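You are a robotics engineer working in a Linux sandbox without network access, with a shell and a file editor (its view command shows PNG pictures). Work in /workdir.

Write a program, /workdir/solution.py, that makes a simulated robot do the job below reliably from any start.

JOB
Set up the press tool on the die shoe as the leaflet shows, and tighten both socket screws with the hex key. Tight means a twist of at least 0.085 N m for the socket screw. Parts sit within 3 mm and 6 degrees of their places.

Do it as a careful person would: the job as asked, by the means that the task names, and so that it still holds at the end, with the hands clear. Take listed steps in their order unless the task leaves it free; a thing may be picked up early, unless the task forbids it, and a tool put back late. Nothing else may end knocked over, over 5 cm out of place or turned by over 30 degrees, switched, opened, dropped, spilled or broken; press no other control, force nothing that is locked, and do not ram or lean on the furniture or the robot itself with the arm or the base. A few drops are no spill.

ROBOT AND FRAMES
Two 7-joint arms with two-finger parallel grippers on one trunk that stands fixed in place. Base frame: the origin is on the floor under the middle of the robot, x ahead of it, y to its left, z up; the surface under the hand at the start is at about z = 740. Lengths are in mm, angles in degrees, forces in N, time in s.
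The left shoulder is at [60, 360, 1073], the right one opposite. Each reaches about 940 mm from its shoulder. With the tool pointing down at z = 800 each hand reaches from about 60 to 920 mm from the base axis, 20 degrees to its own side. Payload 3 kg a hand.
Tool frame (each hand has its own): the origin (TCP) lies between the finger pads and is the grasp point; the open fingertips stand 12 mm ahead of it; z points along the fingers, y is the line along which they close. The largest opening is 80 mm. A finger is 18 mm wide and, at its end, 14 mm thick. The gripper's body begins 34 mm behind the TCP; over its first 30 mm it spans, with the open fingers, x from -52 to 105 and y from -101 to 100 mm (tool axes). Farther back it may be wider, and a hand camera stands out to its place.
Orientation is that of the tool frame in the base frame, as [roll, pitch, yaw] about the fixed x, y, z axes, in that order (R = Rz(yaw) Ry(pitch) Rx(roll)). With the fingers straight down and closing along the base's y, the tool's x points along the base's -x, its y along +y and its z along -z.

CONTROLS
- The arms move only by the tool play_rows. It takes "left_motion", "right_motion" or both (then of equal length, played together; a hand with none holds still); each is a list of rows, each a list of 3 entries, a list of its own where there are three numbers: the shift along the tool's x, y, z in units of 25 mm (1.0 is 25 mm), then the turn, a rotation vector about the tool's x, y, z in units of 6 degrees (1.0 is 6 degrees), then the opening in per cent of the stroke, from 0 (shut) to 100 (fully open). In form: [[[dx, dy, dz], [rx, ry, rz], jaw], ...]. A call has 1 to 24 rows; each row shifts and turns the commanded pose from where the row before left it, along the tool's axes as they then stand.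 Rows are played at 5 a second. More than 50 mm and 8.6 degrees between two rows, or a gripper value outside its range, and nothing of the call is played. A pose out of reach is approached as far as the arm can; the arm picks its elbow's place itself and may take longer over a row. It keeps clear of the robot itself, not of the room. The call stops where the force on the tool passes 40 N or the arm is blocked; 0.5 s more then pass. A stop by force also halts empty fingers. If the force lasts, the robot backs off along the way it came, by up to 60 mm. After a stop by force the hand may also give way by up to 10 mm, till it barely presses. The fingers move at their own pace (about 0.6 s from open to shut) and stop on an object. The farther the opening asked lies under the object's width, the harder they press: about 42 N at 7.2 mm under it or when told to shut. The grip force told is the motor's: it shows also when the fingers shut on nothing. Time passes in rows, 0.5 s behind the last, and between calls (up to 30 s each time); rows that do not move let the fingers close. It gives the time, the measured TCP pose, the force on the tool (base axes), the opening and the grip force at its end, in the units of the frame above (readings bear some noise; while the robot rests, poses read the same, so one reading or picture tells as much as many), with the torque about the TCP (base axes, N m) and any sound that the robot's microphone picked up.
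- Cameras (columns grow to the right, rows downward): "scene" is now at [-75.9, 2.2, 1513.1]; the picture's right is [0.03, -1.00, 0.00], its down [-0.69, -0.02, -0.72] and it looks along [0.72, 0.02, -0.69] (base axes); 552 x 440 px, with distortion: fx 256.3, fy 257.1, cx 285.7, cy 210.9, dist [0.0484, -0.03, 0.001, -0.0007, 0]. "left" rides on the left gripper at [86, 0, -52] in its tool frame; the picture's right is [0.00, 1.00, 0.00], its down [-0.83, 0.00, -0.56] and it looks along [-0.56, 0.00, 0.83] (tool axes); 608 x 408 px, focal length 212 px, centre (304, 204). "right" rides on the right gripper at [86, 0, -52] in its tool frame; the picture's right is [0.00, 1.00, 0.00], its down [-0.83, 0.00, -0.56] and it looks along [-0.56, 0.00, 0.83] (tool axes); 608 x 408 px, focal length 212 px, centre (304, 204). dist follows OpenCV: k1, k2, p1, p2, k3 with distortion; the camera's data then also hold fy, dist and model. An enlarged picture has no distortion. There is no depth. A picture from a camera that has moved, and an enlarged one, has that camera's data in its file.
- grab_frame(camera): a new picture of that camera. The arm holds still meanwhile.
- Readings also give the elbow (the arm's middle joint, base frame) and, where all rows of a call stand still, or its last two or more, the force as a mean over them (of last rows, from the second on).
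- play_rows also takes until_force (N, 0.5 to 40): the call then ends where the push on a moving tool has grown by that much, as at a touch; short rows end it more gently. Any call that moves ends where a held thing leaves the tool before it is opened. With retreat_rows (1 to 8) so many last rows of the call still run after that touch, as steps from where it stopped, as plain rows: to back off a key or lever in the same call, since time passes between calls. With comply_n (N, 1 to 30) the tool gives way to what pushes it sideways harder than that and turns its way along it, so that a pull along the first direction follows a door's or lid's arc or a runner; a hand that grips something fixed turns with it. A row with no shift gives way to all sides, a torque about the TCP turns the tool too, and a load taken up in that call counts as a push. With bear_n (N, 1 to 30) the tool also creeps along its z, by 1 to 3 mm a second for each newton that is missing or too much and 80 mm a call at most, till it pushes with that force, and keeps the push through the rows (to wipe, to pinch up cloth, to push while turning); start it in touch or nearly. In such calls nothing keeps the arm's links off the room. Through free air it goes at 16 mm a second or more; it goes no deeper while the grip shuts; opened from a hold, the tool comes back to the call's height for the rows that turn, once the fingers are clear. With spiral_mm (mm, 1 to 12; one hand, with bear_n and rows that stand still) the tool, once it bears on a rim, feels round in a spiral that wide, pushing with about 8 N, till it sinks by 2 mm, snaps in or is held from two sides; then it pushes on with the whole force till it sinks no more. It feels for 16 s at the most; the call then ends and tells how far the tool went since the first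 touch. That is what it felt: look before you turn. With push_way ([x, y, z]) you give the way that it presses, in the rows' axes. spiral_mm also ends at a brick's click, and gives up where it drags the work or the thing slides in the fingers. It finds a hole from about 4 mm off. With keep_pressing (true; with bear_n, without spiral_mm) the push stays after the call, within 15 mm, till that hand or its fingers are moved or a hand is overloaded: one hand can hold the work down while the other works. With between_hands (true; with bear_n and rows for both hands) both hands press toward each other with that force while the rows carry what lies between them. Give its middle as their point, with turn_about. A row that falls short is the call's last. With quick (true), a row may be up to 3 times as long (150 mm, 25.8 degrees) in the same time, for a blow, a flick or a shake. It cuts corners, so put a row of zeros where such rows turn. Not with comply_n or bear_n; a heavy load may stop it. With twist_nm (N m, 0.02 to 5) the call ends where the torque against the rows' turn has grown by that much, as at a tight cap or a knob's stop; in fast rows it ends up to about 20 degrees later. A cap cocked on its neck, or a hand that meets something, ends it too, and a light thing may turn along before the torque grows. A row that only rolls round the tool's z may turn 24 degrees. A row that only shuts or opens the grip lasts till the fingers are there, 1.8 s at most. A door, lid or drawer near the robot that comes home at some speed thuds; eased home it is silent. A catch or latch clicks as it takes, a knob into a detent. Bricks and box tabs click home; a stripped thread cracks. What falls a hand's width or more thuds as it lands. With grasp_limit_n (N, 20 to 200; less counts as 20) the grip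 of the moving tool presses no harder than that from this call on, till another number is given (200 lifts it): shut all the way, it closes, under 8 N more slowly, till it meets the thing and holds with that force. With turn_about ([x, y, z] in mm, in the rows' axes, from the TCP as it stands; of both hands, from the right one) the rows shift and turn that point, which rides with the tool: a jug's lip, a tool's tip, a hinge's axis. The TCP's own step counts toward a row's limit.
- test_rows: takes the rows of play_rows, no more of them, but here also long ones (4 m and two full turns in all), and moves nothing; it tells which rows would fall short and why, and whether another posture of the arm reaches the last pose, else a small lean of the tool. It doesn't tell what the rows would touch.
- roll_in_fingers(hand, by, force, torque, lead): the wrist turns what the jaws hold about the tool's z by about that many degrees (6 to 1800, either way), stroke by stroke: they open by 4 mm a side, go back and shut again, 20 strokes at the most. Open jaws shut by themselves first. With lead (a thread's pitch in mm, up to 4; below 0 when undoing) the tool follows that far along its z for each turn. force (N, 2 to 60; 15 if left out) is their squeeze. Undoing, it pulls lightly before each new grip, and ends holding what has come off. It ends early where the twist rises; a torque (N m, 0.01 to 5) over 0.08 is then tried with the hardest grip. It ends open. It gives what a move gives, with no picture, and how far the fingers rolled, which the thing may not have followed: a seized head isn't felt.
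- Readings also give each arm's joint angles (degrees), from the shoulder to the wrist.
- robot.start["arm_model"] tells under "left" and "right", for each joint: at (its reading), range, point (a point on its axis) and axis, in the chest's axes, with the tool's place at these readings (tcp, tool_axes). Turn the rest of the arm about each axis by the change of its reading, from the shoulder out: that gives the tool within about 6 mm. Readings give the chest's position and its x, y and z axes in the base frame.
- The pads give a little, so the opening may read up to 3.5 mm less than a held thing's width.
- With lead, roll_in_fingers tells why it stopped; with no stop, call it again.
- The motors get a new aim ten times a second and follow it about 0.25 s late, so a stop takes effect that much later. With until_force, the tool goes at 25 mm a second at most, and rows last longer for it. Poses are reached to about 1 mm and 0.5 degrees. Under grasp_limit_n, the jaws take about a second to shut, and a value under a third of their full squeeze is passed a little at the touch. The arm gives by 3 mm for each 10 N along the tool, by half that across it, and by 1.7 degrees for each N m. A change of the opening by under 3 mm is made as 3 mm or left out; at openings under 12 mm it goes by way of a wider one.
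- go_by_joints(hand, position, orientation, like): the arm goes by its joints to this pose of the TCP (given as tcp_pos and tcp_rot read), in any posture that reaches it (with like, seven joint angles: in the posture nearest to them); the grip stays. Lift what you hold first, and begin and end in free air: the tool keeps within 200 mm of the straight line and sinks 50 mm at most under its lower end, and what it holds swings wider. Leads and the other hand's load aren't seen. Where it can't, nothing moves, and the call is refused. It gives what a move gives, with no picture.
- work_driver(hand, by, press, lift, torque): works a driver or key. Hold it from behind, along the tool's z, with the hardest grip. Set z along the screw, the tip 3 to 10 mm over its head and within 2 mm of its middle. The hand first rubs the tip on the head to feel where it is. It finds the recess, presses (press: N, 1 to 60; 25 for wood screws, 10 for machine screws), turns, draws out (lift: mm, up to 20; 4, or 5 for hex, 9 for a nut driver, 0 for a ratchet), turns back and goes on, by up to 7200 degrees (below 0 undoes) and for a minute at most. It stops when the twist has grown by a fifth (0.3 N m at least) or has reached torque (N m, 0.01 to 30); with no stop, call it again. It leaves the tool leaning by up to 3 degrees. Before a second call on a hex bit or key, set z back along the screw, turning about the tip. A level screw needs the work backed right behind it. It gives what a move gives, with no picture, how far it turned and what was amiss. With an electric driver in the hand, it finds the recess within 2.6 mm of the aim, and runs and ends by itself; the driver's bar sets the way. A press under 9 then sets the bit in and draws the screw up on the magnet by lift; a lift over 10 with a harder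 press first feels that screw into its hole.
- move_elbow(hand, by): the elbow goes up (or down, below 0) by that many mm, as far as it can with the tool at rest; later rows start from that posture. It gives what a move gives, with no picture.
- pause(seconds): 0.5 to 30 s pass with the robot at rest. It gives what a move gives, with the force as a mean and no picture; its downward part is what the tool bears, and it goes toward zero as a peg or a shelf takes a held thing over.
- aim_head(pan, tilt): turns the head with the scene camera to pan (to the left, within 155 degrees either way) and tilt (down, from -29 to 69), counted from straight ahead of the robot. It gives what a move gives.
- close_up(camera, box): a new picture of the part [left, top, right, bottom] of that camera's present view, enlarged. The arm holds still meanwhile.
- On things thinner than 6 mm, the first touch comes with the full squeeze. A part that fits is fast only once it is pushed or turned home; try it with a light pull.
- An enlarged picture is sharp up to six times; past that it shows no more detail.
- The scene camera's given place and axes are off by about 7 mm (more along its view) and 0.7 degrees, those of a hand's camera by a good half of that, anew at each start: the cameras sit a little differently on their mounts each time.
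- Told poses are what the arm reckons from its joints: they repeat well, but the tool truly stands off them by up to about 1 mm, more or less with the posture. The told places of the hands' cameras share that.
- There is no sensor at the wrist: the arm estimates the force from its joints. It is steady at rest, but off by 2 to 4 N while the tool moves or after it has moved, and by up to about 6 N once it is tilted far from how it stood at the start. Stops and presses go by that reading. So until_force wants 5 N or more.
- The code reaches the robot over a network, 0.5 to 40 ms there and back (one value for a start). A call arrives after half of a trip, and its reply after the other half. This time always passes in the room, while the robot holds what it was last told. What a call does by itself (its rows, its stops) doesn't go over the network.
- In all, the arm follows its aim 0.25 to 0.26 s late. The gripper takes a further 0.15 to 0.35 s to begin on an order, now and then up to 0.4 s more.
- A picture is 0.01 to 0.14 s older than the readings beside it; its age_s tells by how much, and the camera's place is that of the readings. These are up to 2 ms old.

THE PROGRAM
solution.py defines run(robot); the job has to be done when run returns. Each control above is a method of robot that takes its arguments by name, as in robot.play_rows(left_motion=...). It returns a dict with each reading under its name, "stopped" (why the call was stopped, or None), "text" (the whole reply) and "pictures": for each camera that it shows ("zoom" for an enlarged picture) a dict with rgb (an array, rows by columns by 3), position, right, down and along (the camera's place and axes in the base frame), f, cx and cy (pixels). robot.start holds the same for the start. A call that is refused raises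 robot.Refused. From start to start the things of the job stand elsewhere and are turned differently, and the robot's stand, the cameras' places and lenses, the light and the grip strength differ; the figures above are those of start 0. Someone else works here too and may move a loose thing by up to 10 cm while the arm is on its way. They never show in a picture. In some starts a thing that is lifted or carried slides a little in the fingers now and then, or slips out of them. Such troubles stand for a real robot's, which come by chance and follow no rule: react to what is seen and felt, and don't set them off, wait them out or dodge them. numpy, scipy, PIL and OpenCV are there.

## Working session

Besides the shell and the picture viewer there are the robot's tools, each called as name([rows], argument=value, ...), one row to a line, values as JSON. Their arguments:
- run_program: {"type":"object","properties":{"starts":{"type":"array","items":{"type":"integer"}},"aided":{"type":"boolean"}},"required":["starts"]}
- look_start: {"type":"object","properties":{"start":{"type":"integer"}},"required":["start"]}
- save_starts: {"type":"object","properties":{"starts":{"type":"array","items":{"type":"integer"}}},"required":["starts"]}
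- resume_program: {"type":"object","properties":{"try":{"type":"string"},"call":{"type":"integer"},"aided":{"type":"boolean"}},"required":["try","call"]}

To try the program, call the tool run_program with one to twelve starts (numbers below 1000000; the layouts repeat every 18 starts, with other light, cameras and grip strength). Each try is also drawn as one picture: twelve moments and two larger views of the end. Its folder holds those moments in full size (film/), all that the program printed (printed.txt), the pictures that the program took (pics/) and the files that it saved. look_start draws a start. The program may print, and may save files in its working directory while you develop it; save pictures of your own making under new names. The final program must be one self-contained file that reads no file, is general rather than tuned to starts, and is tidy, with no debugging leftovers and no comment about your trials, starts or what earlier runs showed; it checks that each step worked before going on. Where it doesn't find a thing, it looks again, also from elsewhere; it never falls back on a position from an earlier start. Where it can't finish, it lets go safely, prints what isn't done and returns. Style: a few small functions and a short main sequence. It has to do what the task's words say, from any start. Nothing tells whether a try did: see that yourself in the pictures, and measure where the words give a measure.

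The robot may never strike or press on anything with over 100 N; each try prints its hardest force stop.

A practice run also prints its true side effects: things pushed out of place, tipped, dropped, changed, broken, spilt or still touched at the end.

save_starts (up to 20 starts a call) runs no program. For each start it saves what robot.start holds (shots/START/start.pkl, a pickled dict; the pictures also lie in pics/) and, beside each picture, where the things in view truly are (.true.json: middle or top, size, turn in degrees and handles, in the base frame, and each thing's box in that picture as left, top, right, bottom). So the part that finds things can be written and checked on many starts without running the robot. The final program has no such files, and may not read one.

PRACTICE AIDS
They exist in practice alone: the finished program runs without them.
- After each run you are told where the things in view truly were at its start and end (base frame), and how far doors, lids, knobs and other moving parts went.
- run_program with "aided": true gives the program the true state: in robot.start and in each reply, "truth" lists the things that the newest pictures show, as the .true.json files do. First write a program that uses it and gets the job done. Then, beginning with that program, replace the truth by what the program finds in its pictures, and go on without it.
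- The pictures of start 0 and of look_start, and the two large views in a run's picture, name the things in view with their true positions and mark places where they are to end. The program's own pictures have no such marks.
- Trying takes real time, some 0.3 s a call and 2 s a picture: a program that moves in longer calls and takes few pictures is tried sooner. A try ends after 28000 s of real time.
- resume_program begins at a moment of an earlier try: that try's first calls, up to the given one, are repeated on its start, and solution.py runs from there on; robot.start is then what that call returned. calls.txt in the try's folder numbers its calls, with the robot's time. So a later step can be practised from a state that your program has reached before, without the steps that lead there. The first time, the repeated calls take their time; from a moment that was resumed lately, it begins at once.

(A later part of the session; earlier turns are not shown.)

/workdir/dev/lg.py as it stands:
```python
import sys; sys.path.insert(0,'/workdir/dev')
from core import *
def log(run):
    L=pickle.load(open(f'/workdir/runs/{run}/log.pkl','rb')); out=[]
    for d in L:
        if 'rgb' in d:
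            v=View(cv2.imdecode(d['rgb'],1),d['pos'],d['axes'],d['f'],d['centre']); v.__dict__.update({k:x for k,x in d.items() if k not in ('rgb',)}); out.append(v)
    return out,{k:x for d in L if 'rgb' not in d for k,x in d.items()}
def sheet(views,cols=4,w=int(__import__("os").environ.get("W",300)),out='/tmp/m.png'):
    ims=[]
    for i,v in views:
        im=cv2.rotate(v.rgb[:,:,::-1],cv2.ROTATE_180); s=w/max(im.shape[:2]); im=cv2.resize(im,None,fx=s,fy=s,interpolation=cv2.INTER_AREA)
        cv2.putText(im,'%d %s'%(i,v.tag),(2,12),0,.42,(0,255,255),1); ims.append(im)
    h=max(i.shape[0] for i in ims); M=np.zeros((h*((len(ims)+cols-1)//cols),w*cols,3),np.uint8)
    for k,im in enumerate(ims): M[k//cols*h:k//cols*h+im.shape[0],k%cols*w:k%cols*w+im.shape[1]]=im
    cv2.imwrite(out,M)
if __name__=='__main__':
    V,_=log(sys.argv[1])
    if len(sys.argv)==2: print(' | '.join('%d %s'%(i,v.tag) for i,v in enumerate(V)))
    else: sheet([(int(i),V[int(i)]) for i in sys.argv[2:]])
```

run_program(starts=[607,604,611,600,612,613,614,615,616,617], aided=true)

```text
start 607: the program ran to its end; ended at 2037 s after 1066 calls; force stops 1, the hardest at 40 N; side effects: none; picture: runs/060_start607/film.png
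truly, at the start (base frame, mm): large die button middle [650.0, -184.0, 778.0], turned 171.0 degrees; large punch middle [611.0, -258.0, 771.0], turned -90.0 degrees; small die button middle [532.0, -188.0, 778.0], turned -92.0 degrees; small punch middle [611.0, -148.0, 771.0], turned -90.0 degrees; small die button middle [699.0, -160.0, 778.0], turned -25.0 degrees; small punch middle [611.0, -203.0, 771.0], turned -90.0 degrees; guide pillar middle [767.0, -203.0, 800.0], turned -90.0 degrees; gauge pin middle [533.0, -313.0, 764.0], turned -90.0 degrees; die spring middle [743.0, -154.0, 781.0], turned 96.0 degrees; guide pillar middle [767.0, -258.0, 800.0], turned -90.0 degrees; gauge pin middle [611.0, -313.0, 764.0], turned -90.0 degrees; die spring middle [573.0, -198.0, 781.0], turned -55.0 degrees; stripper plate middle [653.0, 260.0, 764.0], turned -90.0 degrees; punch plate middle [568.0, 260.0, 767.0], turned -90.0 degrees; shank plate middle [738.0, 260.0, 778.0], turned -90.0 degrees; socket screw middle [689.0, -258.0, 766.0], turned -90.0 degrees
truly, at the end (base frame, mm): large die button middle [688.0, 20.0, 766.0], turned -179.0 degrees; large punch middle [688.0, 21.0, 806.0], turned -92.0 degrees; small die button middle [688.0, 46.0, 766.0], turned -157.0 degrees; small punch middle [688.0, -5.0, 806.0], turned -93.0 degrees; small die button middle [688.0, -6.0, 766.0], turned 44.0 degrees; small punch middle [689.0, 47.0, 806.0], turned -92.0 degrees; guide pillar middle [688.0, -37.0, 800.0], turned -92.0 degrees; gauge pin middle [728.0, -25.0, 773.0], turned 179.0 degrees; die spring middle [687.0, -37.0, 798.0], turned 95.0 degrees; guide pillar middle [689.0, 79.0, 800.0], turned -101.0 degrees; die spring middle [689.0, 79.0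, 798.0], turned -91.0 degrees; stripper plate middle [688.0, 21.0, 780.0], turned -91.0 degrees; punch plate middle [688.0, 21.0, 818.0], turned -91.0 degrees; shank plate middle [689.0, 21.0, 848.0], turned -92.0 degrees; socket screw middle [689.0, 62.0, 830.0], turned -96.0 degrees; socket screw middle [687.0, -20.0, 830.0], turned 127.0 degrees
small die button: it slipped out of the fingers; looking again
small punch: it slipped out of the fingers; looking again
hex key: the key sticks in the screw; trying again
TIGHT 22
DROP [ 31. -93.  96.]
OK 0
DROP [ 15. -90.  96.]
FAILED 1066 HARNESS cap
END 1066 2036.9 {'play_rows': 2590, 'close_up': 120, 'go_by_joints': 1} 3022

start 604: the program ran to its end; ended at 2389 s after 1280 calls; force stops 0; side effects: none; picture: runs/060_start604/film.png
truly, at the start (base frame, mm): large die button middle [524.0, -400.0, 778.0], turned 59.0 degrees; large punch middle [561.0, -358.0, 771.0], turned -90.0 degrees; small die button middle [711.0, -248.0, 778.0], turned -3.0 degrees; small punch middle [561.0, -248.0, 771.0], turned -90.0 degrees; small die button middle [506.0, -319.0, 778.0], turned 137.0 degrees; small punch middle [561.0, -303.0, 771.0], turned -90.0 degrees; guide pillar middle [717.0, -303.0, 800.0], turned -90.0 degrees; gauge pin middle [483.0, -413.0, 764.0], turned -90.0 degrees; die spring middle [519.0, -259.0, 781.0], turned -168.0 degrees; guide pillar middle [717.0, -358.0, 800.0], turned -90.0 degrees; gauge pin middle [561.0, -413.0, 764.0], turned -90.0 degrees; die spring middle [674.0, -287.0, 781.0], turned -80.0 degrees; stripper plate middle [603.0, 160.0, 764.0], turned -90.0 degrees; punch plate middle [518.0, 160.0, 767.0], turned -90.0 degrees; shank plate middle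 [688.0, 160.0, 778.0], turned -90.0 degrees; socket screw middle [639.0, -358.0, 766.0], turned -90.0 degrees
truly, at the end (base frame, mm): large die button middle [638.0, -80.0, 766.0], turned 60.0 degrees; large punch middle [638.0, -80.0, 806.0], turned -82.0 degrees; small die button middle [638.0, -54.0, 766.0], turned 35.0 degrees; small punch middle [637.0, -106.0, 806.0], turned -90.0 degrees; small die button middle [638.0, -106.0, 766.0], turned 137.0 degrees; small punch middle [639.0, -54.0, 806.0], turned -101.0 degrees; guide pillar middle [637.0, -138.0, 800.0], turned -90.0 degrees; gauge pin middle [678.0, -125.0, 773.0], turned -164.0 degrees; die spring middle [638.0, -137.0, 798.0], turned -156.0 degrees; guide pillar middle [639.0, -22.0, 800.0], turned -94.0 degrees; gauge pin middle [678.0, -35.0, 773.0], turned -180.0 degrees; die spring middle [639.0, -22.0, 798.0], turned -81.0 degrees; stripper plate middle [638.0, -80.0, 780.0], turned -91.0 degrees; punch plate middle [638.0, -80.0, 818.0], turned -91.0 degrees; shank plate middle [638.0, -80.0, 848.0], turned -92.0 degrees; socket screw middle [639.0, -39.0, 830.0], turned -121.0 degrees
small punch: it slipped out of the fingers; looking again
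small punch: it slipped out of the fingers; looking again
large punch: it slipped out of the fingers; looking again
large punch: the large punch does not go in; looking again
hex key: the key sticks in the screw; trying again
TIGHT 23
DROP [  35. -116.   89.]
OK 0
DROP [  55. -232.   25.]
FAILED 1280 HARNESS cap
END 1280 2389.2 {'play_rows': 3039, 'close_up': 125, 'go_by_joints': 8} 3491

start 611: the program ran to its end; ended at 1397 s after 749 calls; force stops 1, the hardest at 40 N; side effects: none; picture: runs/060_start611/film.png
truly, at the start (base frame, mm): large die button middle [605.0, -158.0, 778.0], turned -90.0 degrees; large punch middle [661.0, -208.0, 771.0], turned -90.0 degrees; small die button middle [699.0, -193.0, 778.0], turned 134.0 degrees; small punch middle [661.0, -98.0, 771.0], turned -90.0 degrees; small die button middle [763.0, -179.0, 778.0], turned -3.0 degrees; small punch middle [661.0, -153.0, 771.0], turned -90.0 degrees; guide pillar middle [817.0, -153.0, 800.0], turned -90.0 degrees; gauge pin middle [583.0, -263.0, 764.0], turned -90.0 degrees; die spring middle [792.0, -93.0, 781.0], turned 9.0 degrees; guide pillar middle [817.0, -208.0, 800.0], turned -90.0 degrees; gauge pin middle [661.0, -263.0, 764.0], turned -90.0 degrees; die spring middle [616.0, -112.0, 781.0], turned -175.0 degrees; stripper plate middle [703.0, 310.0, 764.0], turned -90.0 degrees; punch plate middle [618.0, 310.0, 767.0], turned -90.0 degrees; shank plate middle [788.0, 310.0, 778.0], turned -90.0 degrees; socket screw middle [739.0, -208.0, 766.0], turned -90.0 degrees
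truly, at the end (base frame, mm): large die button middle [738.0, 70.0, 766.0], turned -90.0 degrees; large punch middle [739.0, 70.0, 806.0], turned -90.0 degrees; small die button middle [738.0, 96.0, 766.0], turned 173.0 degrees; small punch middle [739.0, 44.0, 806.0], turned -90.0 degrees; small die button middle [738.0, 44.0, 766.0], turned -82.0 degrees; small punch middle [739.0, 95.0, 806.0], turned -90.0 degrees; guide pillar middle [738.0, 128.0, 800.0], turned -99.0 degrees; gauge pin middle [778.0, 115.0, 773.0], turned 0.0 degrees; die spring middle [738.0, 128.0, 798.0], turned 11.0 degrees; guide pillar middle [738.0, 12.0, 800.0], turned -90.0 degrees; gauge pin middle [778.0, 25.0, 773.0], turned -96.0 degrees; die spring middle [738.0, 12.0, 798.0], turned 180.0 degrees; stripper plate middle [739.0, 70.0, 781.0], turned -90.0 degrees; punch plate middle [739.0, 70.0, 818.0], turned -90.0 degrees; shank plate middle [729.0, 269.0, 774.0], turned -90.0 degrees; socket screw middle [739.0, -208.0, 766.0], turned -90.0 degrees
small die button: it slipped out of the fingers; looking again
die spring: it slipped out of the fingers; looking again
small punch: it slipped out of the fingers; looking again
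shank plate: it slipped out of the fingers; looking again
FAILED 748 the shank plate is not in sight
END 749 1396.9 {'play_rows': 840, 'close_up': 89, 'go_by_joints': 2} 1164

start 600: the program ran to its end; ended at 1846 s after 809 calls; force stops 2, the hardest at 105 N; side effects: none; picture: runs/060_start600/film.png
truly, at the start (base frame, mm): large die button middle [589.0, -265.0, 778.0], turned -166.0 degrees; large punch middle [661.0, -258.0, 771.0], turned -90.0 degrees; small die button middle [782.0, -163.0, 778.0], turned -42.0 degrees; small punch middle [661.0, -148.0, 771.0], turned -90.0 degrees; small die button middle [620.0, -214.0, 778.0], turned -34.0 degrees; small punch middle [661.0, -203.0, 771.0], turned -90.0 degrees; guide pillar middle [817.0, -203.0, 800.0], turned -90.0 degrees; gauge pin middle [583.0, -313.0, 764.0], turned -90.0 degrees; die spring middle [731.0, -222.0, 781.0], turned 96.0 degrees; guide pillar middle [817.0, -258.0, 800.0], turned -90.0 degrees; gauge pin middle [661.0, -313.0, 764.0], turned -90.0 degrees; die spring middle [587.0, -157.0, 781.0], turned -75.0 degrees; stripper plate middle [703.0, 260.0, 764.0], turned -90.0 degrees; punch plate middle [618.0, 260.0, 767.0], turned -90.0 degrees; shank plate middle [788.0, 260.0, 778.0], turned -90.0 degrees; socket screw middle [739.0, -258.0, 766.0], turned -90.0 degrees
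truly, at the end (base frame, mm): large die button middle [738.0, 20.0, 766.0], turned -165.0 degrees; large punch middle [661.0, -258.0, 771.0], turned -90.0 degrees; small die button middle [738.0, 46.0, 766.0], turned -45.0 degrees; small punch middle [661.0, -148.0, 771.0], turned -90.0 degrees; small die button middle [738.0, -6.0, 766.0], turned -44.0 degrees; small punch middle [661.0, -203.0, 771.0], turned -90.0 degrees; guide pillar middle [738.0, 78.0, 800.0], turned -90.0 degrees; die spring middle [731.0, -222.0, 781.0], turned 96.0 degrees; guide pillar middle [738.0, -38.0, 800.0], turned -90.0 degrees; gauge pin middle [778.0, -25.0, 773.0], turned -179.0 degrees; die spring middle [587.0, -157.0, 781.0], turned -75.0 degrees; stripper plate middle [741.0, 221.0, 754.0], turned -94.0 degrees; punch plate middle [618.0, 260.0, 767.0], turned -90.0 degrees; shank plate middle [842.0, 262.0, 762.0], turned -90.0 degrees; socket screw middle [739.0, -258.0, 766.0], turned -90.0 degrees; socket screw middle [739.0, -313.0, 766.0], turned -90.0 degrees
stripper plate: the fingers did not get the stripper plate; looking again
stripper plate: the fingers did not get the stripper plate; looking again
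stripper plate: the fingers meet something beside the stripper plate; looking again
stripper plate: the fingers did not get the stripper plate; looking again
stripper plate: the fingers meet something beside the stripper plate; looking again
stripper plate: the fingers meet something beside the stripper plate; looking again
stripper plate: the fingers meet something beside the stripper plate; looking again
stripper plate: the fingers meet something beside the stripper plate; looking again
stripper plate: the fingers meet something beside the stripper plate; looking again
stripper plate: the fingers meet something beside the stripper plate; looking again
stripper plate: the fingers meet something beside the stripper plate; looking again
stripper plate: the fingers meet something beside the stripper plate; looking again
stripper plate: the fingers meet something beside the stripper plate; looking again
stripper plate: the fingers meet something beside the stripper plate; looking again
stripper plate: the fingers meet something beside the stripper plate; looking again
stripper plate: the fingers meet something beside the stripper plate; looking again
stripper plate: the fingers meet something beside the stripper plate; looking again
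FAILED 809 the stripper plate could not be fitted
END 809 1845.8 {'play_rows': 970, 'close_up': 80} 15

start 612: the program ran to its end; ended at 2096 s after 1076 calls; force stops 0; side effects: none; picture: runs/060_start612/film.png
truly, at the start (base frame, mm): large die button middle [724.0, -150.0, 778.0], turned 85.0 degrees; large punch middle [611.0, -208.0, 771.0], turned -90.0 degrees; small die button middle [526.0, -164.0, 778.0], turned -114.0 degrees; small punch middle [611.0, -98.0, 771.0], turned -90.0 degrees; small die button middle [565.0, -189.0, 778.0], turned -142.0 degrees; small punch middle [611.0, -153.0, 771.0], turned -90.0 degrees; guide pillar middle [767.0, -153.0, 800.0], turned -90.0 degrees; gauge pin middle [533.0, -263.0, 764.0], turned -90.0 degrees; die spring middle [722.0, -85.0, 781.0], turned -91.0 degrees; guide pillar middle [767.0, -208.0, 800.0], turned -90.0 degrees; gauge pin middle [611.0, -263.0, 764.0], turned -90.0 degrees; die spring middle [659.0, -125.0, 781.0], turned -60.0 degrees; stripper plate middle [653.0, 310.0, 764.0], turned -90.0 degrees; punch plate middle [568.0, 310.0, 767.0], turned -90.0 degrees; shank plate middle [738.0, 310.0, 778.0], turned -90.0 degrees; socket screw middle [689.0, -208.0, 766.0], turned -90.0 degrees
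truly, at the end (base frame, mm): large die button middle [688.0, 70.0, 766.0], turned 165.0 degrees; large punch middle [688.0, 71.0, 806.0], turned -91.0 degrees; small die button middle [688.0, 96.0, 766.0], turned -112.0 degrees; small punch middle [687.0, 45.0, 806.0], turned -92.0 degrees; small die button middle [688.0, 44.0, 766.0], turned -135.0 degrees; small punch middle [688.0, 97.0, 806.0], turned -90.0 degrees; guide pillar middle [689.0, 128.0, 800.0], turned -79.0 degrees; die spring middle [687.0, 12.0, 798.0], turned -82.0 degrees; guide pillar middle [687.0, 13.0, 800.0], turned -79.0 degrees; gauge pin middle [728.0, 25.0, 773.0], turned -180.0 degrees; die spring middle [689.0, 129.0, 798.0], turned 22.0 degrees; stripper plate middle [688.0, 71.0, 780.0], turned -91.0 degrees; punch plate middle [688.0, 71.0, 818.0], turned -92.0 degrees; shank plate middle [688.0, 70.0, 848.0], turned -92.0 degrees; socket screw middle [687.0, 30.0, 830.0], turned 128.0 degrees; socket screw middle [689.0, 112.0, 830.0], turned -140.0 degrees
die spring: it slipped out of the fingers; looking again
die spring: it slipped out of the fingers; looking again
die spring: it slipped out of the fingers; looking again
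hex key: the key sticks in the screw; trying again
TIGHT 25
DROP [ 24. -58. 105.]
FAILED 1076 the hex key is not in sight
END 1076 2095.8 {'play_rows': 3125, 'close_up': 111, 'go_by_joints': 3} 3549

start 613: the program ran to its end; ended at 1862 s after 987 calls; force stops 0; side effects: none; picture: runs/060_start613/film.png
truly, at the start (base frame, mm): large die button middle [703.0, -201.0, 778.0], turned -107.0 degrees; large punch middle [611.0, -258.0, 771.0], turned -90.0 degrees; small die button middle [659.0, -207.0, 778.0], turned 1.0 degrees; small punch middle [611.0, -148.0, 771.0], turned -90.0 degrees; small die button middle [520.0, -241.0, 778.0], turned -94.0 degrees; small punch middle [611.0, -203.0, 771.0], turned -90.0 degrees; guide pillar middle [767.0, -203.0, 800.0], turned -90.0 degrees; gauge pin middle [533.0, -313.0, 764.0], turned -90.0 degrees; die spring middle [543.0, -190.0, 781.0], turned -88.0 degrees; guide pillar middle [767.0, -258.0, 800.0], turned -90.0 degrees; gauge pin middle [611.0, -313.0, 764.0], turned -90.0 degrees; die spring middle [651.0, -282.0, 781.0], turned 3.0 degrees; stripper plate middle [653.0, 260.0, 764.0], turned -90.0 degrees; punch plate middle [568.0, 260.0, 767.0], turned -90.0 degrees; shank plate middle [738.0, 260.0, 778.0], turned -90.0 degrees; socket screw middle [689.0, -258.0, 766.0], turned -90.0 degrees
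truly, at the end (base frame, mm): large die button middle [688.0, 20.0, 766.0], turned 17.0 degrees; large punch middle [688.0, 20.0, 806.0], turned -91.0 degrees; small die button middle [688.0, 46.0, 766.0], turned -116.0 degrees; small punch middle [688.0, -5.0, 806.0], turned -91.0 degrees; small die button middle [688.0, -6.0, 766.0], turned -95.0 degrees; small punch middle [689.0, 46.0, 806.0], turned -91.0 degrees; guide pillar middle [687.0, -38.0, 800.0], turned -91.0 degrees; gauge pin middle [728.0, -25.0, 773.0], turned -180.0 degrees; die spring middle [688.0, -38.0, 798.0], turned -89.0 degrees; guide pillar middle [689.0, 78.0, 800.0], turned -90.0 degrees; gauge pin middle [728.0, 65.0, 773.0], turned -180.0 degrees; die spring middle [689.0, 79.0, 798.0], turned -9.0 degrees; stripper plate middle [688.0, 20.0, 780.0], turned -90.0 degrees; punch plate middle [688.0, 21.0, 818.0], turned -91.0 degrees; shank plate middle [688.0, 20.0, 848.0], turned -91.0 degrees; socket screw middle [688.0, -20.0, 830.0], turned -141.0 degrees
hex key: the key sticks in the screw; trying again
TIGHT 22
DROP [  50. -229.    9.]
FAILED 987 the hex key is not in sight
END 987 1862.1 {'play_rows': 2770, 'close_up': 102, 'go_by_joints': 3} 3186

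start 614: the program ran to its end; ended at 1823 s after 970 calls; force stops 0; side effects: none; picture: runs/060_start614/film.png
truly, at the start (base frame, mm): large die button middle [597.0, -157.0, 778.0], turned -66.0 degrees; large punch middle [661.0, -258.0, 771.0], turned -90.0 degrees; small die button middle [702.0, -276.0, 778.0], turned -172.0 degrees; small punch middle [661.0, -148.0, 771.0], turned -90.0 degrees; small die button middle [589.0, -236.0, 778.0], turned 174.0 degrees; small punch middle [661.0, -203.0, 771.0], turned -90.0 degrees; guide pillar middle [817.0, -203.0, 800.0], turned -90.0 degrees; gauge pin middle [583.0, -313.0, 764.0], turned -90.0 degrees; die spring middle [697.0, -157.0, 781.0], turned -97.0 degrees; guide pillar middle [817.0, -258.0, 800.0], turned -90.0 degrees; gauge pin middle [661.0, -313.0, 764.0], turned -90.0 degrees; die spring middle [702.0, -229.0, 781.0], turned 21.0 degrees; stripper plate middle [703.0, 260.0, 764.0], turned -90.0 degrees; punch plate middle [618.0, 260.0, 767.0], turned -90.0 degrees; shank plate middle [788.0, 260.0, 778.0], turned -90.0 degrees; socket screw middle [739.0, -258.0, 766.0], turned -90.0 degrees
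truly, at the end (base frame, mm): large die button middle [738.0, 20.0, 766.0], turned -67.0 degrees; large punch middle [738.0, 21.0, 806.0], turned -103.0 degrees; small die button middle [738.0, -6.0, 766.0], turned 177.0 degrees; small punch middle [737.0, -5.0, 806.0], turned -92.0 degrees; small die button middle [738.0, 46.0, 766.0], turned 173.0 degrees; small punch middle [738.0, 47.0, 806.0], turned -92.0 degrees; guide pillar middle [737.0, -38.0, 800.0], turned -90.0 degrees; gauge pin middle [778.0, 65.0, 773.0], turned -124.0 degrees; die spring middle [737.0, -38.0, 798.0], turned -121.0 degrees; guide pillar middle [739.0, 78.0, 800.0], turned -85.0 degrees; gauge pin middle [778.0, -25.0, 773.0], turned -146.0 degrees; die spring middle [739.0, 79.0, 798.0], turned 21.0 degrees; stripper plate middle [738.0, 21.0, 780.0], turned -90.0 degrees; punch plate middle [738.0, 21.0, 818.0], turned -91.0 degrees; shank plate middle [738.0, 20.0, 848.0], turned -92.0 degrees; socket screw middle [739.0, 62.0, 830.0], turned -124.0 degrees
gauge pin: it slipped out of the fingers; looking again
gauge pin: it slipped out of the fingers; looking again
gauge pin: it slipped out of the fingers; looking again
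large punch: it slipped out of the fingers; looking again
hex key: the key sticks in the screw; trying again
TIGHT 23
DROP [  49. -191.   48.]
FAILED 970 the hex key is not in sight
END 970 1823.3 {'play_rows': 2363, 'close_up': 103, 'go_by_joints': 1} 2691

start 615: the program ran to its end; ended at 2038 s after 1052 calls; force stops 0; side effects: none; picture: runs/060_start615/film.png
truly, at the start (base frame, mm): large die button middle [622.0, -315.0, 778.0], turned -25.0 degrees; large punch middle [661.0, -308.0, 771.0], turned -90.0 degrees; small die button middle [728.0, -195.0, 778.0], turned -3.0 degrees; small punch middle [661.0, -198.0, 771.0], turned -90.0 degrees; small die button middle [767.0, -230.0, 778.0], turned -115.0 degrees; small punch middle [661.0, -253.0, 771.0], turned -90.0 degrees; guide pillar middle [817.0, -253.0, 800.0], turned -90.0 degrees; gauge pin middle [583.0, -363.0, 764.0], turned -90.0 degrees; die spring middle [706.0, -268.0, 781.0], turned 18.0 degrees; guide pillar middle [817.0, -308.0, 800.0], turned -90.0 degrees; gauge pin middle [661.0, -363.0, 764.0], turned -90.0 degrees; die spring middle [778.0, -290.0, 781.0], turned -177.0 degrees; stripper plate middle [703.0, 210.0, 764.0], turned -90.0 degrees; punch plate middle [618.0, 210.0, 767.0], turned -90.0 degrees; shank plate middle [788.0, 210.0, 778.0], turned -90.0 degrees; socket screw middle [739.0, -308.0, 766.0], turned -90.0 degrees
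truly, at the end (base frame, mm): large die button middle [738.0, -30.0, 766.0], turned 11.0 degrees; large punch middle [739.0, -29.0, 806.0], turned -89.0 degrees; small die button middle [738.0, -4.0, 766.0], turned -4.0 degrees; small punch middle [739.0, -55.0, 806.0], turned -90.0 degrees; small die button middle [738.0, -56.0, 766.0], turned -175.0 degrees; small punch middle [738.0, -4.0, 806.0], turned -89.0 degrees; guide pillar middle [739.0, -88.0, 800.0], turned -79.0 degrees; gauge pin middle [778.0, 15.0, 773.0], turned 146.0 degrees; die spring middle [738.0, 28.0, 798.0], turned 25.0 degrees; guide pillar middle [738.0, 28.0, 800.0], turned -95.0 degrees; gauge pin middle [778.0, -75.0, 773.0], turned -179.0 degrees; die spring middle [739.0, -88.0, 798.0], turned -160.0 degrees; stripper plate middle [739.0, -30.0, 780.0], turned -90.0 degrees; punch plate middle [739.0, -29.0, 818.0], turned -89.0 degrees; shank plate middle [739.0, -30.0, 848.0], turned -89.0 degrees; socket screw middle [740.0, -70.0, 830.0], turned -163.0 degrees
small die button: it slipped out of the fingers; looking again
gauge pin: it slipped out of the fingers; looking again
guide pillar: it slipped out of the fingers; looking again
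hex key: the key sticks in the screw; trying again
TIGHT 22
DROP [ 26. -78.  97.]
FAILED 1052 HARNESS cap
END 1052 2037.5 {'play_rows': 2665, 'close_up': 109, 'go_by_joints': 1} 3119

start 616: the program ran to its end; ended at 1968 s after 1041 calls; force stops 2, the hardest at 55 N; side effects: none; picture: runs/060_start616/film.png
truly, at the start (base frame, mm): large die button middle [444.0, -333.0, 778.0], turned -13.0 degrees; large punch middle [511.0, -358.0, 771.0], turned -90.0 degrees; small die button middle [584.0, -241.0, 778.0], turned 180.0 degrees; small punch middle [511.0, -248.0, 771.0], turned -90.0 degrees; small die button middle [550.0, -386.0, 778.0], turned -50.0 degrees; small punch middle [511.0, -303.0, 771.0], turned -90.0 degrees; guide pillar middle [667.0, -303.0, 800.0], turned -90.0 degrees; gauge pin middle [433.0, -413.0, 764.0], turned -90.0 degrees; die spring middle [630.0, -267.0, 781.0], turned 94.0 degrees; guide pillar middle [667.0, -358.0, 800.0], turned -90.0 degrees; gauge pin middle [511.0, -413.0, 764.0], turned -90.0 degrees; die spring middle [622.0, -361.0, 781.0], turned 95.0 degrees; stripper plate middle [553.0, 160.0, 764.0], turned -90.0 degrees; punch plate middle [468.0, 160.0, 767.0], turned -90.0 degrees; shank plate middle [638.0, 160.0, 778.0], turned -90.0 degrees; socket screw middle [589.0, -358.0, 766.0], turned -90.0 degrees
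truly, at the end (base frame, mm): large punch middle [587.0, -79.0, 806.0], turned -89.0 degrees; small die button middle [588.0, -106.0, 766.0], turned -88.0 degrees; small punch middle [587.0, -105.0, 806.0], turned -92.0 degrees; small die button middle [588.0, -54.0, 766.0], turned -60.0 degrees; small punch middle [587.0, -53.0, 806.0], turned -91.0 degrees; guide pillar middle [588.0, -21.0, 800.0], turned -89.0 degrees; gauge pin middle [628.0, -125.0, 773.0], turned 177.0 degrees; die spring middle [587.0, -137.0, 798.0], turned 92.0 degrees; guide pillar middle [587.0, -137.0, 800.0], turned -101.0 degrees; die spring middle [587.0, -21.0, 798.0], turned 95.0 degrees; stripper plate middle [588.0, -79.0, 780.0], turned -90.0 degrees; punch plate middle [587.0, -79.0, 818.0], turned -90.0 degrees; shank plate middle [587.0, -78.0, 849.0], turned -91.0 degrees; socket screw middle [587.0, -120.0, 833.0], turned -28.0 degrees; socket screw middle [587.0, -38.0, 830.0], turned 135.0 degrees; t-handle hex key middle [599.0, -173.0, 779.0], turned -3.0 degrees
hex key: the key sticks in the screw; trying again
TIGHT 17
DROP [ 26. -78.  98.]
FAILED 1040 HARNESS cap
END 1041 1967.8 {'play_rows': 2668, 'close_up': 99, 'go_by_joints': 3} 3103

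start 617: the program ran to its end; ended at 1889 s after 1073 calls; force stops 1, the hardest at 48 N; side effects: none; picture: runs/060_start617/film.png
truly, at the start (base frame, mm): large die button middle [716.0, -260.0, 778.0], turned 93.0 degrees; large punch middle [611.0, -308.0, 771.0], turned -90.0 degrees; small die button middle [646.0, -354.0, 778.0], turned 31.0 degrees; small punch middle [611.0, -198.0, 771.0], turned -90.0 degrees; small die button middle [565.0, -235.0, 778.0], turned 45.0 degrees; small punch middle [611.0, -253.0, 771.0], turned -90.0 degrees; guide pillar middle [767.0, -253.0, 800.0], turned -90.0 degrees; gauge pin middle [533.0, -363.0, 764.0], turned -90.0 degrees; die spring middle [755.0, -209.0, 781.0], turned -129.0 degrees; guide pillar middle [767.0, -308.0, 800.0], turned -90.0 degrees; gauge pin middle [611.0, -363.0, 764.0], turned -90.0 degrees; die spring middle [663.0, -207.0, 781.0], turned 84.0 degrees; stripper plate middle [653.0, 210.0, 764.0], turned -90.0 degrees; punch plate middle [568.0, 210.0, 767.0], turned -90.0 degrees; shank plate middle [738.0, 210.0, 778.0], turned -90.0 degrees; socket screw middle [689.0, -308.0, 766.0], turned -90.0 degrees
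truly, at the end (base frame, mm): large die button middle [688.0, -30.0, 766.0], turned 18.0 degrees; large punch middle [689.0, -30.0, 806.0], turned -91.0 degrees; small die button middle [688.0, -4.0, 766.0], turned 12.0 degrees; small punch middle [688.0, -56.0, 806.0], turned -75.0 degrees; small die button middle [688.0, -56.0, 766.0], turned 26.0 degrees; small punch middle [689.0, -4.0, 806.0], turned -92.0 degrees; guide pillar middle [687.0, -88.0, 800.0], turned -81.0 degrees; gauge pin middle [728.0, -75.0, 773.0], turned 180.0 degrees; die spring middle [689.0, 28.0, 798.0], turned -130.0 degrees; guide pillar middle [689.0, 28.0, 800.0], turned -79.0 degrees; gauge pin middle [728.0, 15.0, 773.0], turned -179.0 degrees; die spring middle [687.0, -88.0, 798.0], turned 82.0 degrees; stripper plate middle [688.0, -30.0, 780.0], turned -91.0 degrees; punch plate middle [688.0, -30.0, 818.0], turned -92.0 degrees; shank plate middle [689.0, -30.0, 848.0], turned -92.0 degrees; socket screw middle [687.0, -71.0, 830.0], turned -134.0 degrees
small die button: it slipped out of the fingers; looking again
guide pillar: it slipped out of the fingers; looking again
small punch: it slipped out of the fingers; looking again
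shank plate: it slipped out of the fingers; looking again
socket screw: it slipped out of the fingers; looking again
hex key: the key sticks in the screw; trying again
TIGHT 23
DROP [ 14. -20. 106.]
FAILED 1070 no key
END 1073 1888.8 {'play_rows': 2703, 'close_up': 100, 'go_by_joints': 1} 3067
```

```bash
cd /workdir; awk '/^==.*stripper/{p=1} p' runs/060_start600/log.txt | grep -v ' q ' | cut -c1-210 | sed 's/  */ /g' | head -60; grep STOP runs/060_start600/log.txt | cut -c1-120
```

```text
== 310 t 537.1 ('stripper plate', 0, 0)
 313 grasps [-56, -56, -57]
 318 inspect [703.13 260.71 759.99 89.09 0.51] [('stripper plate', [702.9, 260.6, 765.2, 269.1, -0.7], 0.64)]
 318 grasps [25, 24, 24]
 318 grasp left [702.95 265.57 772.67] 269.1422676533687 58
 320 short -0.3
 321 STOP stopped in row 2 (left hand): the force on the tool passed its limit at 105 N (the readings are from after the stop); the commanded pose is now the me 
stripper plate: the fingers did not get the stripper plate; looking again
 333 survey [713.4 266.4 791. ] [([702.0, 262.0, 760.0, 91.0, 0.0], 0.65)] 11
 333 TRUTH {(702.0, 261.0, 764.0, -88.0, 0)}
 333 grasps [-57, -58, -59]
 338 inspect [701.77 262.29 759.8 91.16 0.38] [('stripper plate', [701.9, 261.5, 765.4, 91.2, 0.7], 0.59)]
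 338 grasps [25, 24, 24]
 338 grasp left [701.81 266.49 772.93] 271.1740260875333 58
 340 short 0.2
 341 STOP stopped in row 2 (left hand): the held thing left the tool; the commanded pose is now the measured one 
stripper plate: the fingers did not get the stripper plate; looking again
 353 survey [701.8 266.2 791. ] [([729.0, 256.0, 757.0, 89.0, -0.0], 0.53)] 11
 353 TRUTH {(728.0, 256.0, 761.0, -90.0, 17)}
 353 grasps [-73, -74, -75]
 358 inspect [729.39 255.67 756.67 89.19 -0.03] [('stripper plate', [728.5, 256.0, 762.3, 269.5, -1.0], 0.41)]
 358 grasps [-36, -37, -37]
 358 grasp left [728.51 260.97 769.77] 269.47430871940753 52
 360 short 11.1
 361 grasp left [728.42 250.97 769.77] 449.47430871940753 52
 365 short 11.4
 366 drag [-35.55 -60.3 0. ] [728.46 255.97 776.77] 359.47430871940753
stripper plate: the fingers meet something beside the stripper plate; looking again
 382 survey [694.7 196.2 791. ] [([720.0, 220.0, 759.0, 103.0, 4.0], 0.5)] 11
 382 TRUTH {(719.0, 219.0, 764.0, -76.0, 15)}
 382 grasps [-64, -65, -66]
 387 inspect [720.27 219.57 759.06 102.87 3.88] [('stripper plate', [719.0, 220.3, 765.7, 102.9, 5.5], 0.41)]
 387 grasps [24, 24, 23]
 387 grasp left [717.89 225.16 773.18] 282.9383951038236 58
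 389 short 1.4
stripper plate: the fingers did not get the stripper plate; looking again
 403 survey [718.07 224.5 791. ] [([748.0, 225.0, 755.0, 103.0, 2.0], 0.54)] 11
 403 TRUTH {(747.0, 225.0, 760.0, -76.0, 9)}
 403 grasps [-78, -79, -79]
 408 inspect [748.11 224.58 754.84 102.87 2.27] [('stripper plate', [747.2, 225.5, 762.1, 102.6, 3.9], 0.5)]
 408 grasps [-61, -63, -64]
 408 grasp left [746.1 230.4 769.61] 282.55637315765125 58
 410 short 11.9
 411 grasp left [746.1 230.4 769.61] 282.55637315765125 48
 413 short 11.6
 414 drag [-43.92 -9.78 0. ] [747.19 225.51 776.61] 12.556373157651223
 418 STOP stopped in row 8 (left hand): the force on the tool passed its limit at 51 N (the readings are from after the stop); the commanded pose is now the mea 
stripper plate: the fingers meet something beside the stripper plate; looking again
 429 survey [718.07 220.7 791. ] [([745.0, 218.0, 750.0, 84.0, 1.0], 0.62)] 11
 429 TRUTH {(744.0, 218.0, 754.0, -95.0, 0)}
 429 grasps [-78, -79, -79]
 434 inspect [744.86 217.94 749.64 84.21 0.69] [('stripper plate', [744.1, 218.3, 755.4, 264.1, -0.9], 0.56)]
 434 grasps [-77, -78, -79]
 434 grasp left [744.63 223.27 762.9 ] 264.0795814413884 58
 436 short 18.2
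 437 grasp left [743.6 213.33 762.9 ] 444.0795814413884 58
 441 short 18.3
 442 grasp left [744.63 223.27 762.9 ] 264.0795814413884 48
 446 short 18.6
 447 grasp left [743.6 213.33 762.9 ] 444.0795814413884 48
   321 STOP stopped in row 2 (left hand): the force on the tool passed its limit at 105 N (the readings are from after t
   341 STOP stopped in row 2 (left hand): the held thing left the tool; the commanded pose is now the measured one 
   418 STOP stopped in row 8 (left hand): the force on the tool passed its limit at 51 N (the readings are from after th
```

```bash
cd /workdir && for f in runs/0{57,58,60}_*/log.txt; do echo -n "$(echo $f | cut -c6-17) "; awk '/^==/{p=($0 ~ /stripper/)} p && /inspect/ && !a{a=1; match($0,/\[\(.*/); printf "%s ", substr($0,RSTART+20,42)} p && /short/ && !b{b=1; printf "short %s ", $NF} p && /TRUE in hand/ && !c{c=1; sub(/.*plate/,""); printf "%s", $0}' $f | sed 's/  */ /g'; echo; done; grep " cal " runs/060_start600/log.txt; sed -n 316,323p runs/060_start600/calls.txt; awk '/^==.*stripper/{p=1} p' runs/060_start600/log.txt | grep " q " | head -3; python3 dev/lg.py 060_start600 | tr '\n' ' ' | grep -o -E "[0-9]+[: ]+3(1|2|3)[0-9] [a-z_]+" | tr '\n' ';'
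```

```text
057_start500 [652.2, 261.5, 765.0, 270.5, 0.4], 0.66)] short 0.3 [-5.9 0.1 7.9] 0 w 43.5
057_start501 [602.9, 159.9, 764.0, 270.1, 0.5], 0.61)] short 0.4 [-5.7 -0.2 6.6] 0 w 43.6
057_start502 [652.7, 261.1, 764.8, 450.1, -0.4], 0.63)] short -0.3 [-5.7 0.6 7. ] 0 w 43.8
057_start503 [702.5, 310.5, 765.1, 449.6, -0.2], 0.67)] short -0.1 [-5.6 0.6 10.8] 2 w 43.4
057_start504 [653.2, 310.4, 764.8, 450.0, -0.0], 0.63)] short -0.1 [-6. -0.3 7.6] 0 w 43.9
057_start505 [653.3, 261.4, 764.9, 450.4, -0.4], 0.61)] short 0.1 [-6.2 -0.1 8.7] 0 w 43.8
057_start506 [702.7, 260.7, 765.1, 269.4, -0.3], 0.65)] short 0.1 [-5.2 -0.5 8.4] 0 w 43.8
057_start507 [703.7, 211.5, 764.7, 270.4, 0.5], 0.64)] short 0.2 [-6.3 -1.1 7.7] 0 w 43.8
057_start508 [552.8, 161.1, 765.2, 450.7, -0.1], 0.61)] short -0.2 [-5.5 0.1 8.1] 0 w 43.8
057_start509 [653.0, 211.3, 764.9, 90.0, -0.3], 0.63)] short -0.4 [-6.6 -0.5 7.4] 0 w 43.7
057_start510 [703.1, 260.8, 765.2, 89.5, 0.1], 0.63)] short 0.1 [-6.2 -0.5 8.2] 0 w 43.8
057_start511 [702.3, 260.7, 764.4, 450.2, -0.6], 0.66)] short 0.6 [-5.2 0.3 8.2] 0 w 43.3
058_start305 [702.8, 311.1, 765.0, 269.7, -0.0], 0.64)] short 0.9 [-6.1 -0.1 8.2] 0 w 43.9
058_start400 [553.2, 161.7, 765.2, 90.0, 0.1], 0.63)] short 0.2 [-6.1 -0.3 8.5] 0 w 43.7
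058_start401 [653.3, 210.1, 764.2, 269.6, -0.2], 0.6)] short -0.5 [-5.2 0.1 7.2] 0 w 43.7
058_start405 [603.1, 161.4, 764.5, 450.1, -0.2], 0.65)] short -0.3 [-6.3 -0.6 7.2] 1 w 43.7
058_start413 [703.0, 310.5, 765.0, 89.9, -0.1], 0.62)] short -0.2 [-4.7 0.5 7.6] 0 w 43.7
058_start502 [652.4, 260.5, 764.8, 449.8, -0.3], 0.64)] short -0.0 [-5.6 0.3 7.8] 0 w 43.8
058_start503 [702.4, 310.7, 764.8, 450.2, -0.4], 0.68)] short -0.0 [-5.3 0.8 8.1] 0 w 43.7
058_start507 [703.7, 211.2, 764.4, 90.1, -0.5], 0.63)] short 0.3 [-5.7 -0.3 7.8] 0 w 43.8
058_start510 [703.1, 261.5, 766.1, 269.2, -0.7], 0.58)] short 0.4 [-6.4 -0.5 9.5] 0 w 43.6
058_start511 [702.4, 260.6, 765.0, 450.0, -0.1], 0.67)] short -0.5 [-5.8 -0.3 6.8] 0 w 43.7
060_start600 [702.9, 260.6, 765.2, 269.1, -0.7], 0.64)] short -0.3 
060_start604 [603.5, 160.6, 765.1, 450.0, 0.1], 0.63)] short -0.6 [-4.8 -0.4 7.6] 1 w 43.8
060_start607 [653.1, 260.1, 764.2, 270.5, 0.2], 0.62)] short -0.3 [-4.5 -0.1 7.2] 0 w 43.7
060_start611 [704.2, 311.4, 765.2, 450.3, -0.1], 0.66)] short -0.1 [-6.8 -0.8 7.3] 1 w 43.7
060_start612 [653.2, 310.1, 764.2, 89.7, -0.3], 0.59)] short 0.4 [-5.6 -0.2 7.3] 0 w 43.7
060_start613 [653.1, 260.8, 765.1, 450.3, -0.4], 0.66)] short 0.5 [-6. -0.1 8.4] 0 w 43.6
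060_start614 [702.4, 259.8, 764.9, 89.4, 0.1], 0.65)] short -0.0 [-4.4 0.6 8.3] 0 w 43.7
060_start615 [702.8, 210.7, 765.1, 89.8, 0.1], 0.67)] short 0.2 [-5.3 -0.1 8.1] 1 w 43.7
060_start616 [553.4, 161.1, 764.9, 269.5, 0.2], 0.57)] short 1.3 [-6.3 -0. 8.1] 0 w 43.8
060_start617 [652.9, 210.5, 765.5, 450.1, 0.1], 0.7)] short 0.3 [-5.4 0.4 9.2] 0 w 43.4
   15 cal left [ -2.19   3.01  -4.28   0.73  -0.48   0.9  738.07  20.24 768.    89.14] 0.09402749197488905
   30 cal right [-10.16   0.16   6.62   0.34   0.4    0.25 738.08  20.64 768.    89.89] 0.04104127499419669
316 546.4 s play_rows
317 549.7 s play_rows
318 549.8 s close_up
319 550.9 s play_rows
320 553.2 s play_rows
321 555.4 s play_rows
322 556.8 s play_rows
323 557.7 s play_rows
   396 q left [45.1, 32.4, -38.4, 92.5, 22.0, 62.9, 90.7] [718.5, 198.9, 991.0]
   398 q left [34.9, 23.3, -25.7, 101.4, 11.5, 57.8, 4.8] [692.7, 224.3, 991.7]
   422 q left [50.6, 35.3, -45.6, 91.8, 27.3, 64.6, 88.4] [718.2, 196.0, 991.4]
74 310 placed;75 315 inspect;76 318 inspect;77 327 survey;78 329 survey;79 331 survey;80 333 survey;81 335 inspect;82 338 inspect;
```

```bash
cd /workdir && awk '/^==.*shank/{p=1} p' runs/060_start611/log.txt | grep -v ' q ' | cut -c1-230 | sed 's/  */ /g' | head -16; echo; awk '/^==.*\(\)/{p=1} p' runs/060_start616/log.txt | grep -E 'stroke|STOP|binds|hex|DROP|TRUTH' | cut -c1-130 | sed 's/  */ /g' | head -44;  grep -B4 STOP runs/060_start617/log.txt | cut -c1-150 | sed 's/  */ /g'
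```

```text
== 595 t 1060.8 ('shank plate', 0, 0)
 598 grasps [25, 24, 23]
 604 inspect [789.6 310.51 766.1 90.33 -0.12] [('shank plate', [788.7, 310.5, 765.2, 90.4, 0.1], 0.66)]
 604 grasps [25, 24, 23]
 604 grasp left [788.74 310.48 789.71] 0.37474577832664124 34
 606 short -0.1
 607 carry [[788.0, 310.0], [694.0, 251.0], [648.0, 195.0], [639.0, 70.0], [739.0, 70.0]] [9, 19, 19, 19, 19, 19, 15, 30, 30, 30, 42, 37, 31, 31, 31, 23, 21, 13, 14, 36, 58, 80, 102, 124, 96, 41, 31]
 609 STOP stopped in row 8 (left hand): the held thing left the tool; the commanded pose is now the measured one 
shank plate: it slipped out of the fingers; looking again
 620 survey [688.8 244.8 791. ] [([727.0, 269.0, 763.0, 270.0, -1.0], 0.44)] 6
 620 TRUTH {(729.0, 269.0, 774.0, -90.0, 19)}
 620 grasps [25, 24, 24]
 626 inspect [726.85 268.94 762.85 270.1 -0.54] [('shank plate', [726.2, 268.9, 761.6, 450.3, 0.5], 0.28)]
 635 survey [701.23 311.29 791. ] [([728.0, 269.0, 763.0, 271.0, 1.0], 0.44)] 6
 635 TRUTH {(729.0, 269.0, 774.0, -90.0, 19)}
 635 grasps [25, 24, 24]

 712 inspect [ 665.18 -414.01 841.52 180.65 -1.09] [('hex key', [666.5, -412.5, 837.8, 359.3, 3.1], 0.6)]
 726 stroke 78.1>77.9 [ 0.42 -0.98] False 246 16.1
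 736 stroke 77.9>78.5 [ 1.15 -0.71] False 246 16.1
 746 stroke 77.9>77.6 [ 0.13 -0.98] False 245 16.1
 756 stroke 77.6>76.9 [-0.09 -1.29] True 235 16.1
 768 stroke 77.7>78.0 [ 0.95 -0.78] False 245 16.1
 778 stroke 77.7>77.1 [ 0.41 -1.33] False 245 16.1
 788 stroke 77.1>76.4 [-0.33 -1.07] False 246 16.1
 798 stroke 76.4>76.0 [ 0.1 -0.77] False 246 16.1
 808 stroke 76.0>75.0 [ 0.34 -1.09] False 246 16.1
 818 stroke 75.0>74.6 [ 0.41 -0.59] False 246 16.1
 828 stroke 74.6>74.0 [ 0.14 -1.26] False 245 16.1
 838 stroke 74.0>73.3 [ 0.17 -0.8 ] False 245 16.1
 848 stroke 73.3>72.5 [ 0.01 -1.15] False 246 16.1
 858 stroke 72.5>72.3 [ 0.74 -0.69] True 142 16.1
 869 stroke 76.9>74.3 [1. 0.59] True 167 16.1
 881 stroke 72.3>72.6 [-1.33 -0.16] True 28 16.1
 883 binds [586.99 -37.59 842.57]
 886 binds [586.36 -38. 841.07]
 889 binds [587.16 -38.24 841.37]
 892 binds [588.56 -36.97 845.17]
 895 binds [587.03 -37.55 842.47]
hex key: the key sticks in the screw; trying again
 907 TRUTH set()
 912 inspect [601.77 -32.52 934.21 1.67 -8.58] [('hex key', [602.1, -32.2, 933.4, 1.1, -8.3], 0.53)]
 927 stroke 72.3>72.7 [-0.37 0.27] True 41 16.1
DROP [ 26. -78. 98.]
 942 TRUTH set()
 947 inspect [ 591.99 -205.46 756.86 264.08 -34.99] [('hex key', [593.4, -201.2, 759.1, 263.5, -36.2], 0.38)]
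 962 STOP stopped in row 11 (left hand): the force on the tool passed its limit at 49 N (the readings are from after the stop); 
 T the fingers meet something beside the hex key
 976 TRUTH set()
 982 inspect [ 600.44 -207.43 759.48 447.92 62.86] [('hex key', [594.3, -204.0, 742.5, 636.2, 2.0], 0.25)]
 998 STOP stopped in row 11 (left hand): the force on the tool passed its limit at 55 N (the readings are from after the stop); 
 T the fingers meet something beside the hex key
 1011 TRUTH set()
 1020 TRUTH set()
 1027 inspect [ 636.22 -188.4 772.51 358.9 0.51] [('hex key', [642.4, -199.6, 742.5, 368.4, 2.0], 0.22)]
 94 grasps [26, 25, 25]
 94 grasp right [ 565.49 -234.82 795.26] 90 31.0
 96 short -0.2
 97 carry [[566.0, -235.0], [570.0, -206.0], [577.0, -96.0], [589.0, -55.0], [689.0, -55.0]] [9, 9, 22, 22, 22, 40, 35, 27, 19, 11, 9, 9, 15, 37, 37
 99 STOP stopped in row 15 (right hand): the held thing left the tool; the commanded pose is now the measured one 
--
 276 grasps [26, 25, 25]
 276 grasp right [ 767.61 -306.7 849.41] 90 26
 278 short -0.8
 279 carry [[766.0, -307.0], [640.0, -255.0], [582.0, -99.0], [589.0, 29.0], [688.0, 29.0]] [9, 9, 9, 9, 9, 9, 9, 9, 16, 38, 38, 38, 38, 9, 38, 64, 
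 280 STOP stopped in row 6 (right hand): the held thing left the tool; the commanded pose is now the measured one 
--
 454 grasps [26, 25, 25]
 454 grasp right [ 611.64 -252.31 801.75] 90 27.0
 456 short 0.3
 457 carry [[611.0, -252.0], [576.0, -238.0], [585.0, -59.0], [589.0, -3.0], [689.0, -3.0]] [9, 9, 9, 9, 9, 9, 9, 35, 35, 35, 27, 19, 11, 9, 9, 9, 9
 458 STOP stopped in row 5 (right hand): the held thing left the tool; the commanded pose is now the measured one 
--
 552 grasps [25, 24, 23]
 552 grasp left [737.56 210.11 790.42] 360.04126972304306 34
 554 short -0.1
 555 carry [[738.0, 210.0], [643.0, 151.0], [597.0, 95.0], [588.0, -30.0], [688.0, -30.0]] [9, 9, 19, 19, 19, 19, 15, 30, 30, 30, 42, 37, 31, 31, 31
 557 STOP stopped in row 5 (left hand): the held thing left the tool; the commanded pose is now the measured one 
--
 640 grasps [26, 25, 25]
 640 grasp right [ 689.43 -307.18 786.12] 90 23.7
 642 short -0.1
 643 carry [[690.0, -307.0], [623.0, -216.0], [605.0, -179.0], [589.0, -70.0], [689.0, -70.0]] [9, 9, 9, 9, 9, 9, 9, 9, 9, 9, 9, 35, 35, 27, 19, 11,
 645 STOP stopped in row 21 (right hand): the held thing left the tool; the commanded pose is now the measured one 
--
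 1026 inspect [537.84 -30.01 928. 0. 0. ] [('hex key', [537.2, -28.2, 927.1, -14.3, -4.3], 0.27)]
 1026 grasp right [537.23 -28.22 930.13] -14.309963368421506 30
 1028 short 16.5
 1029 drag [19.38 -4.94 -0. ] [537.23 -28.22 947.13] 75.6900366315785
 1030 STOP stopped in row 14 (right hand): the force on the tool passed its limit at 48 N (the readings are from after the stop); the commanded pose
```

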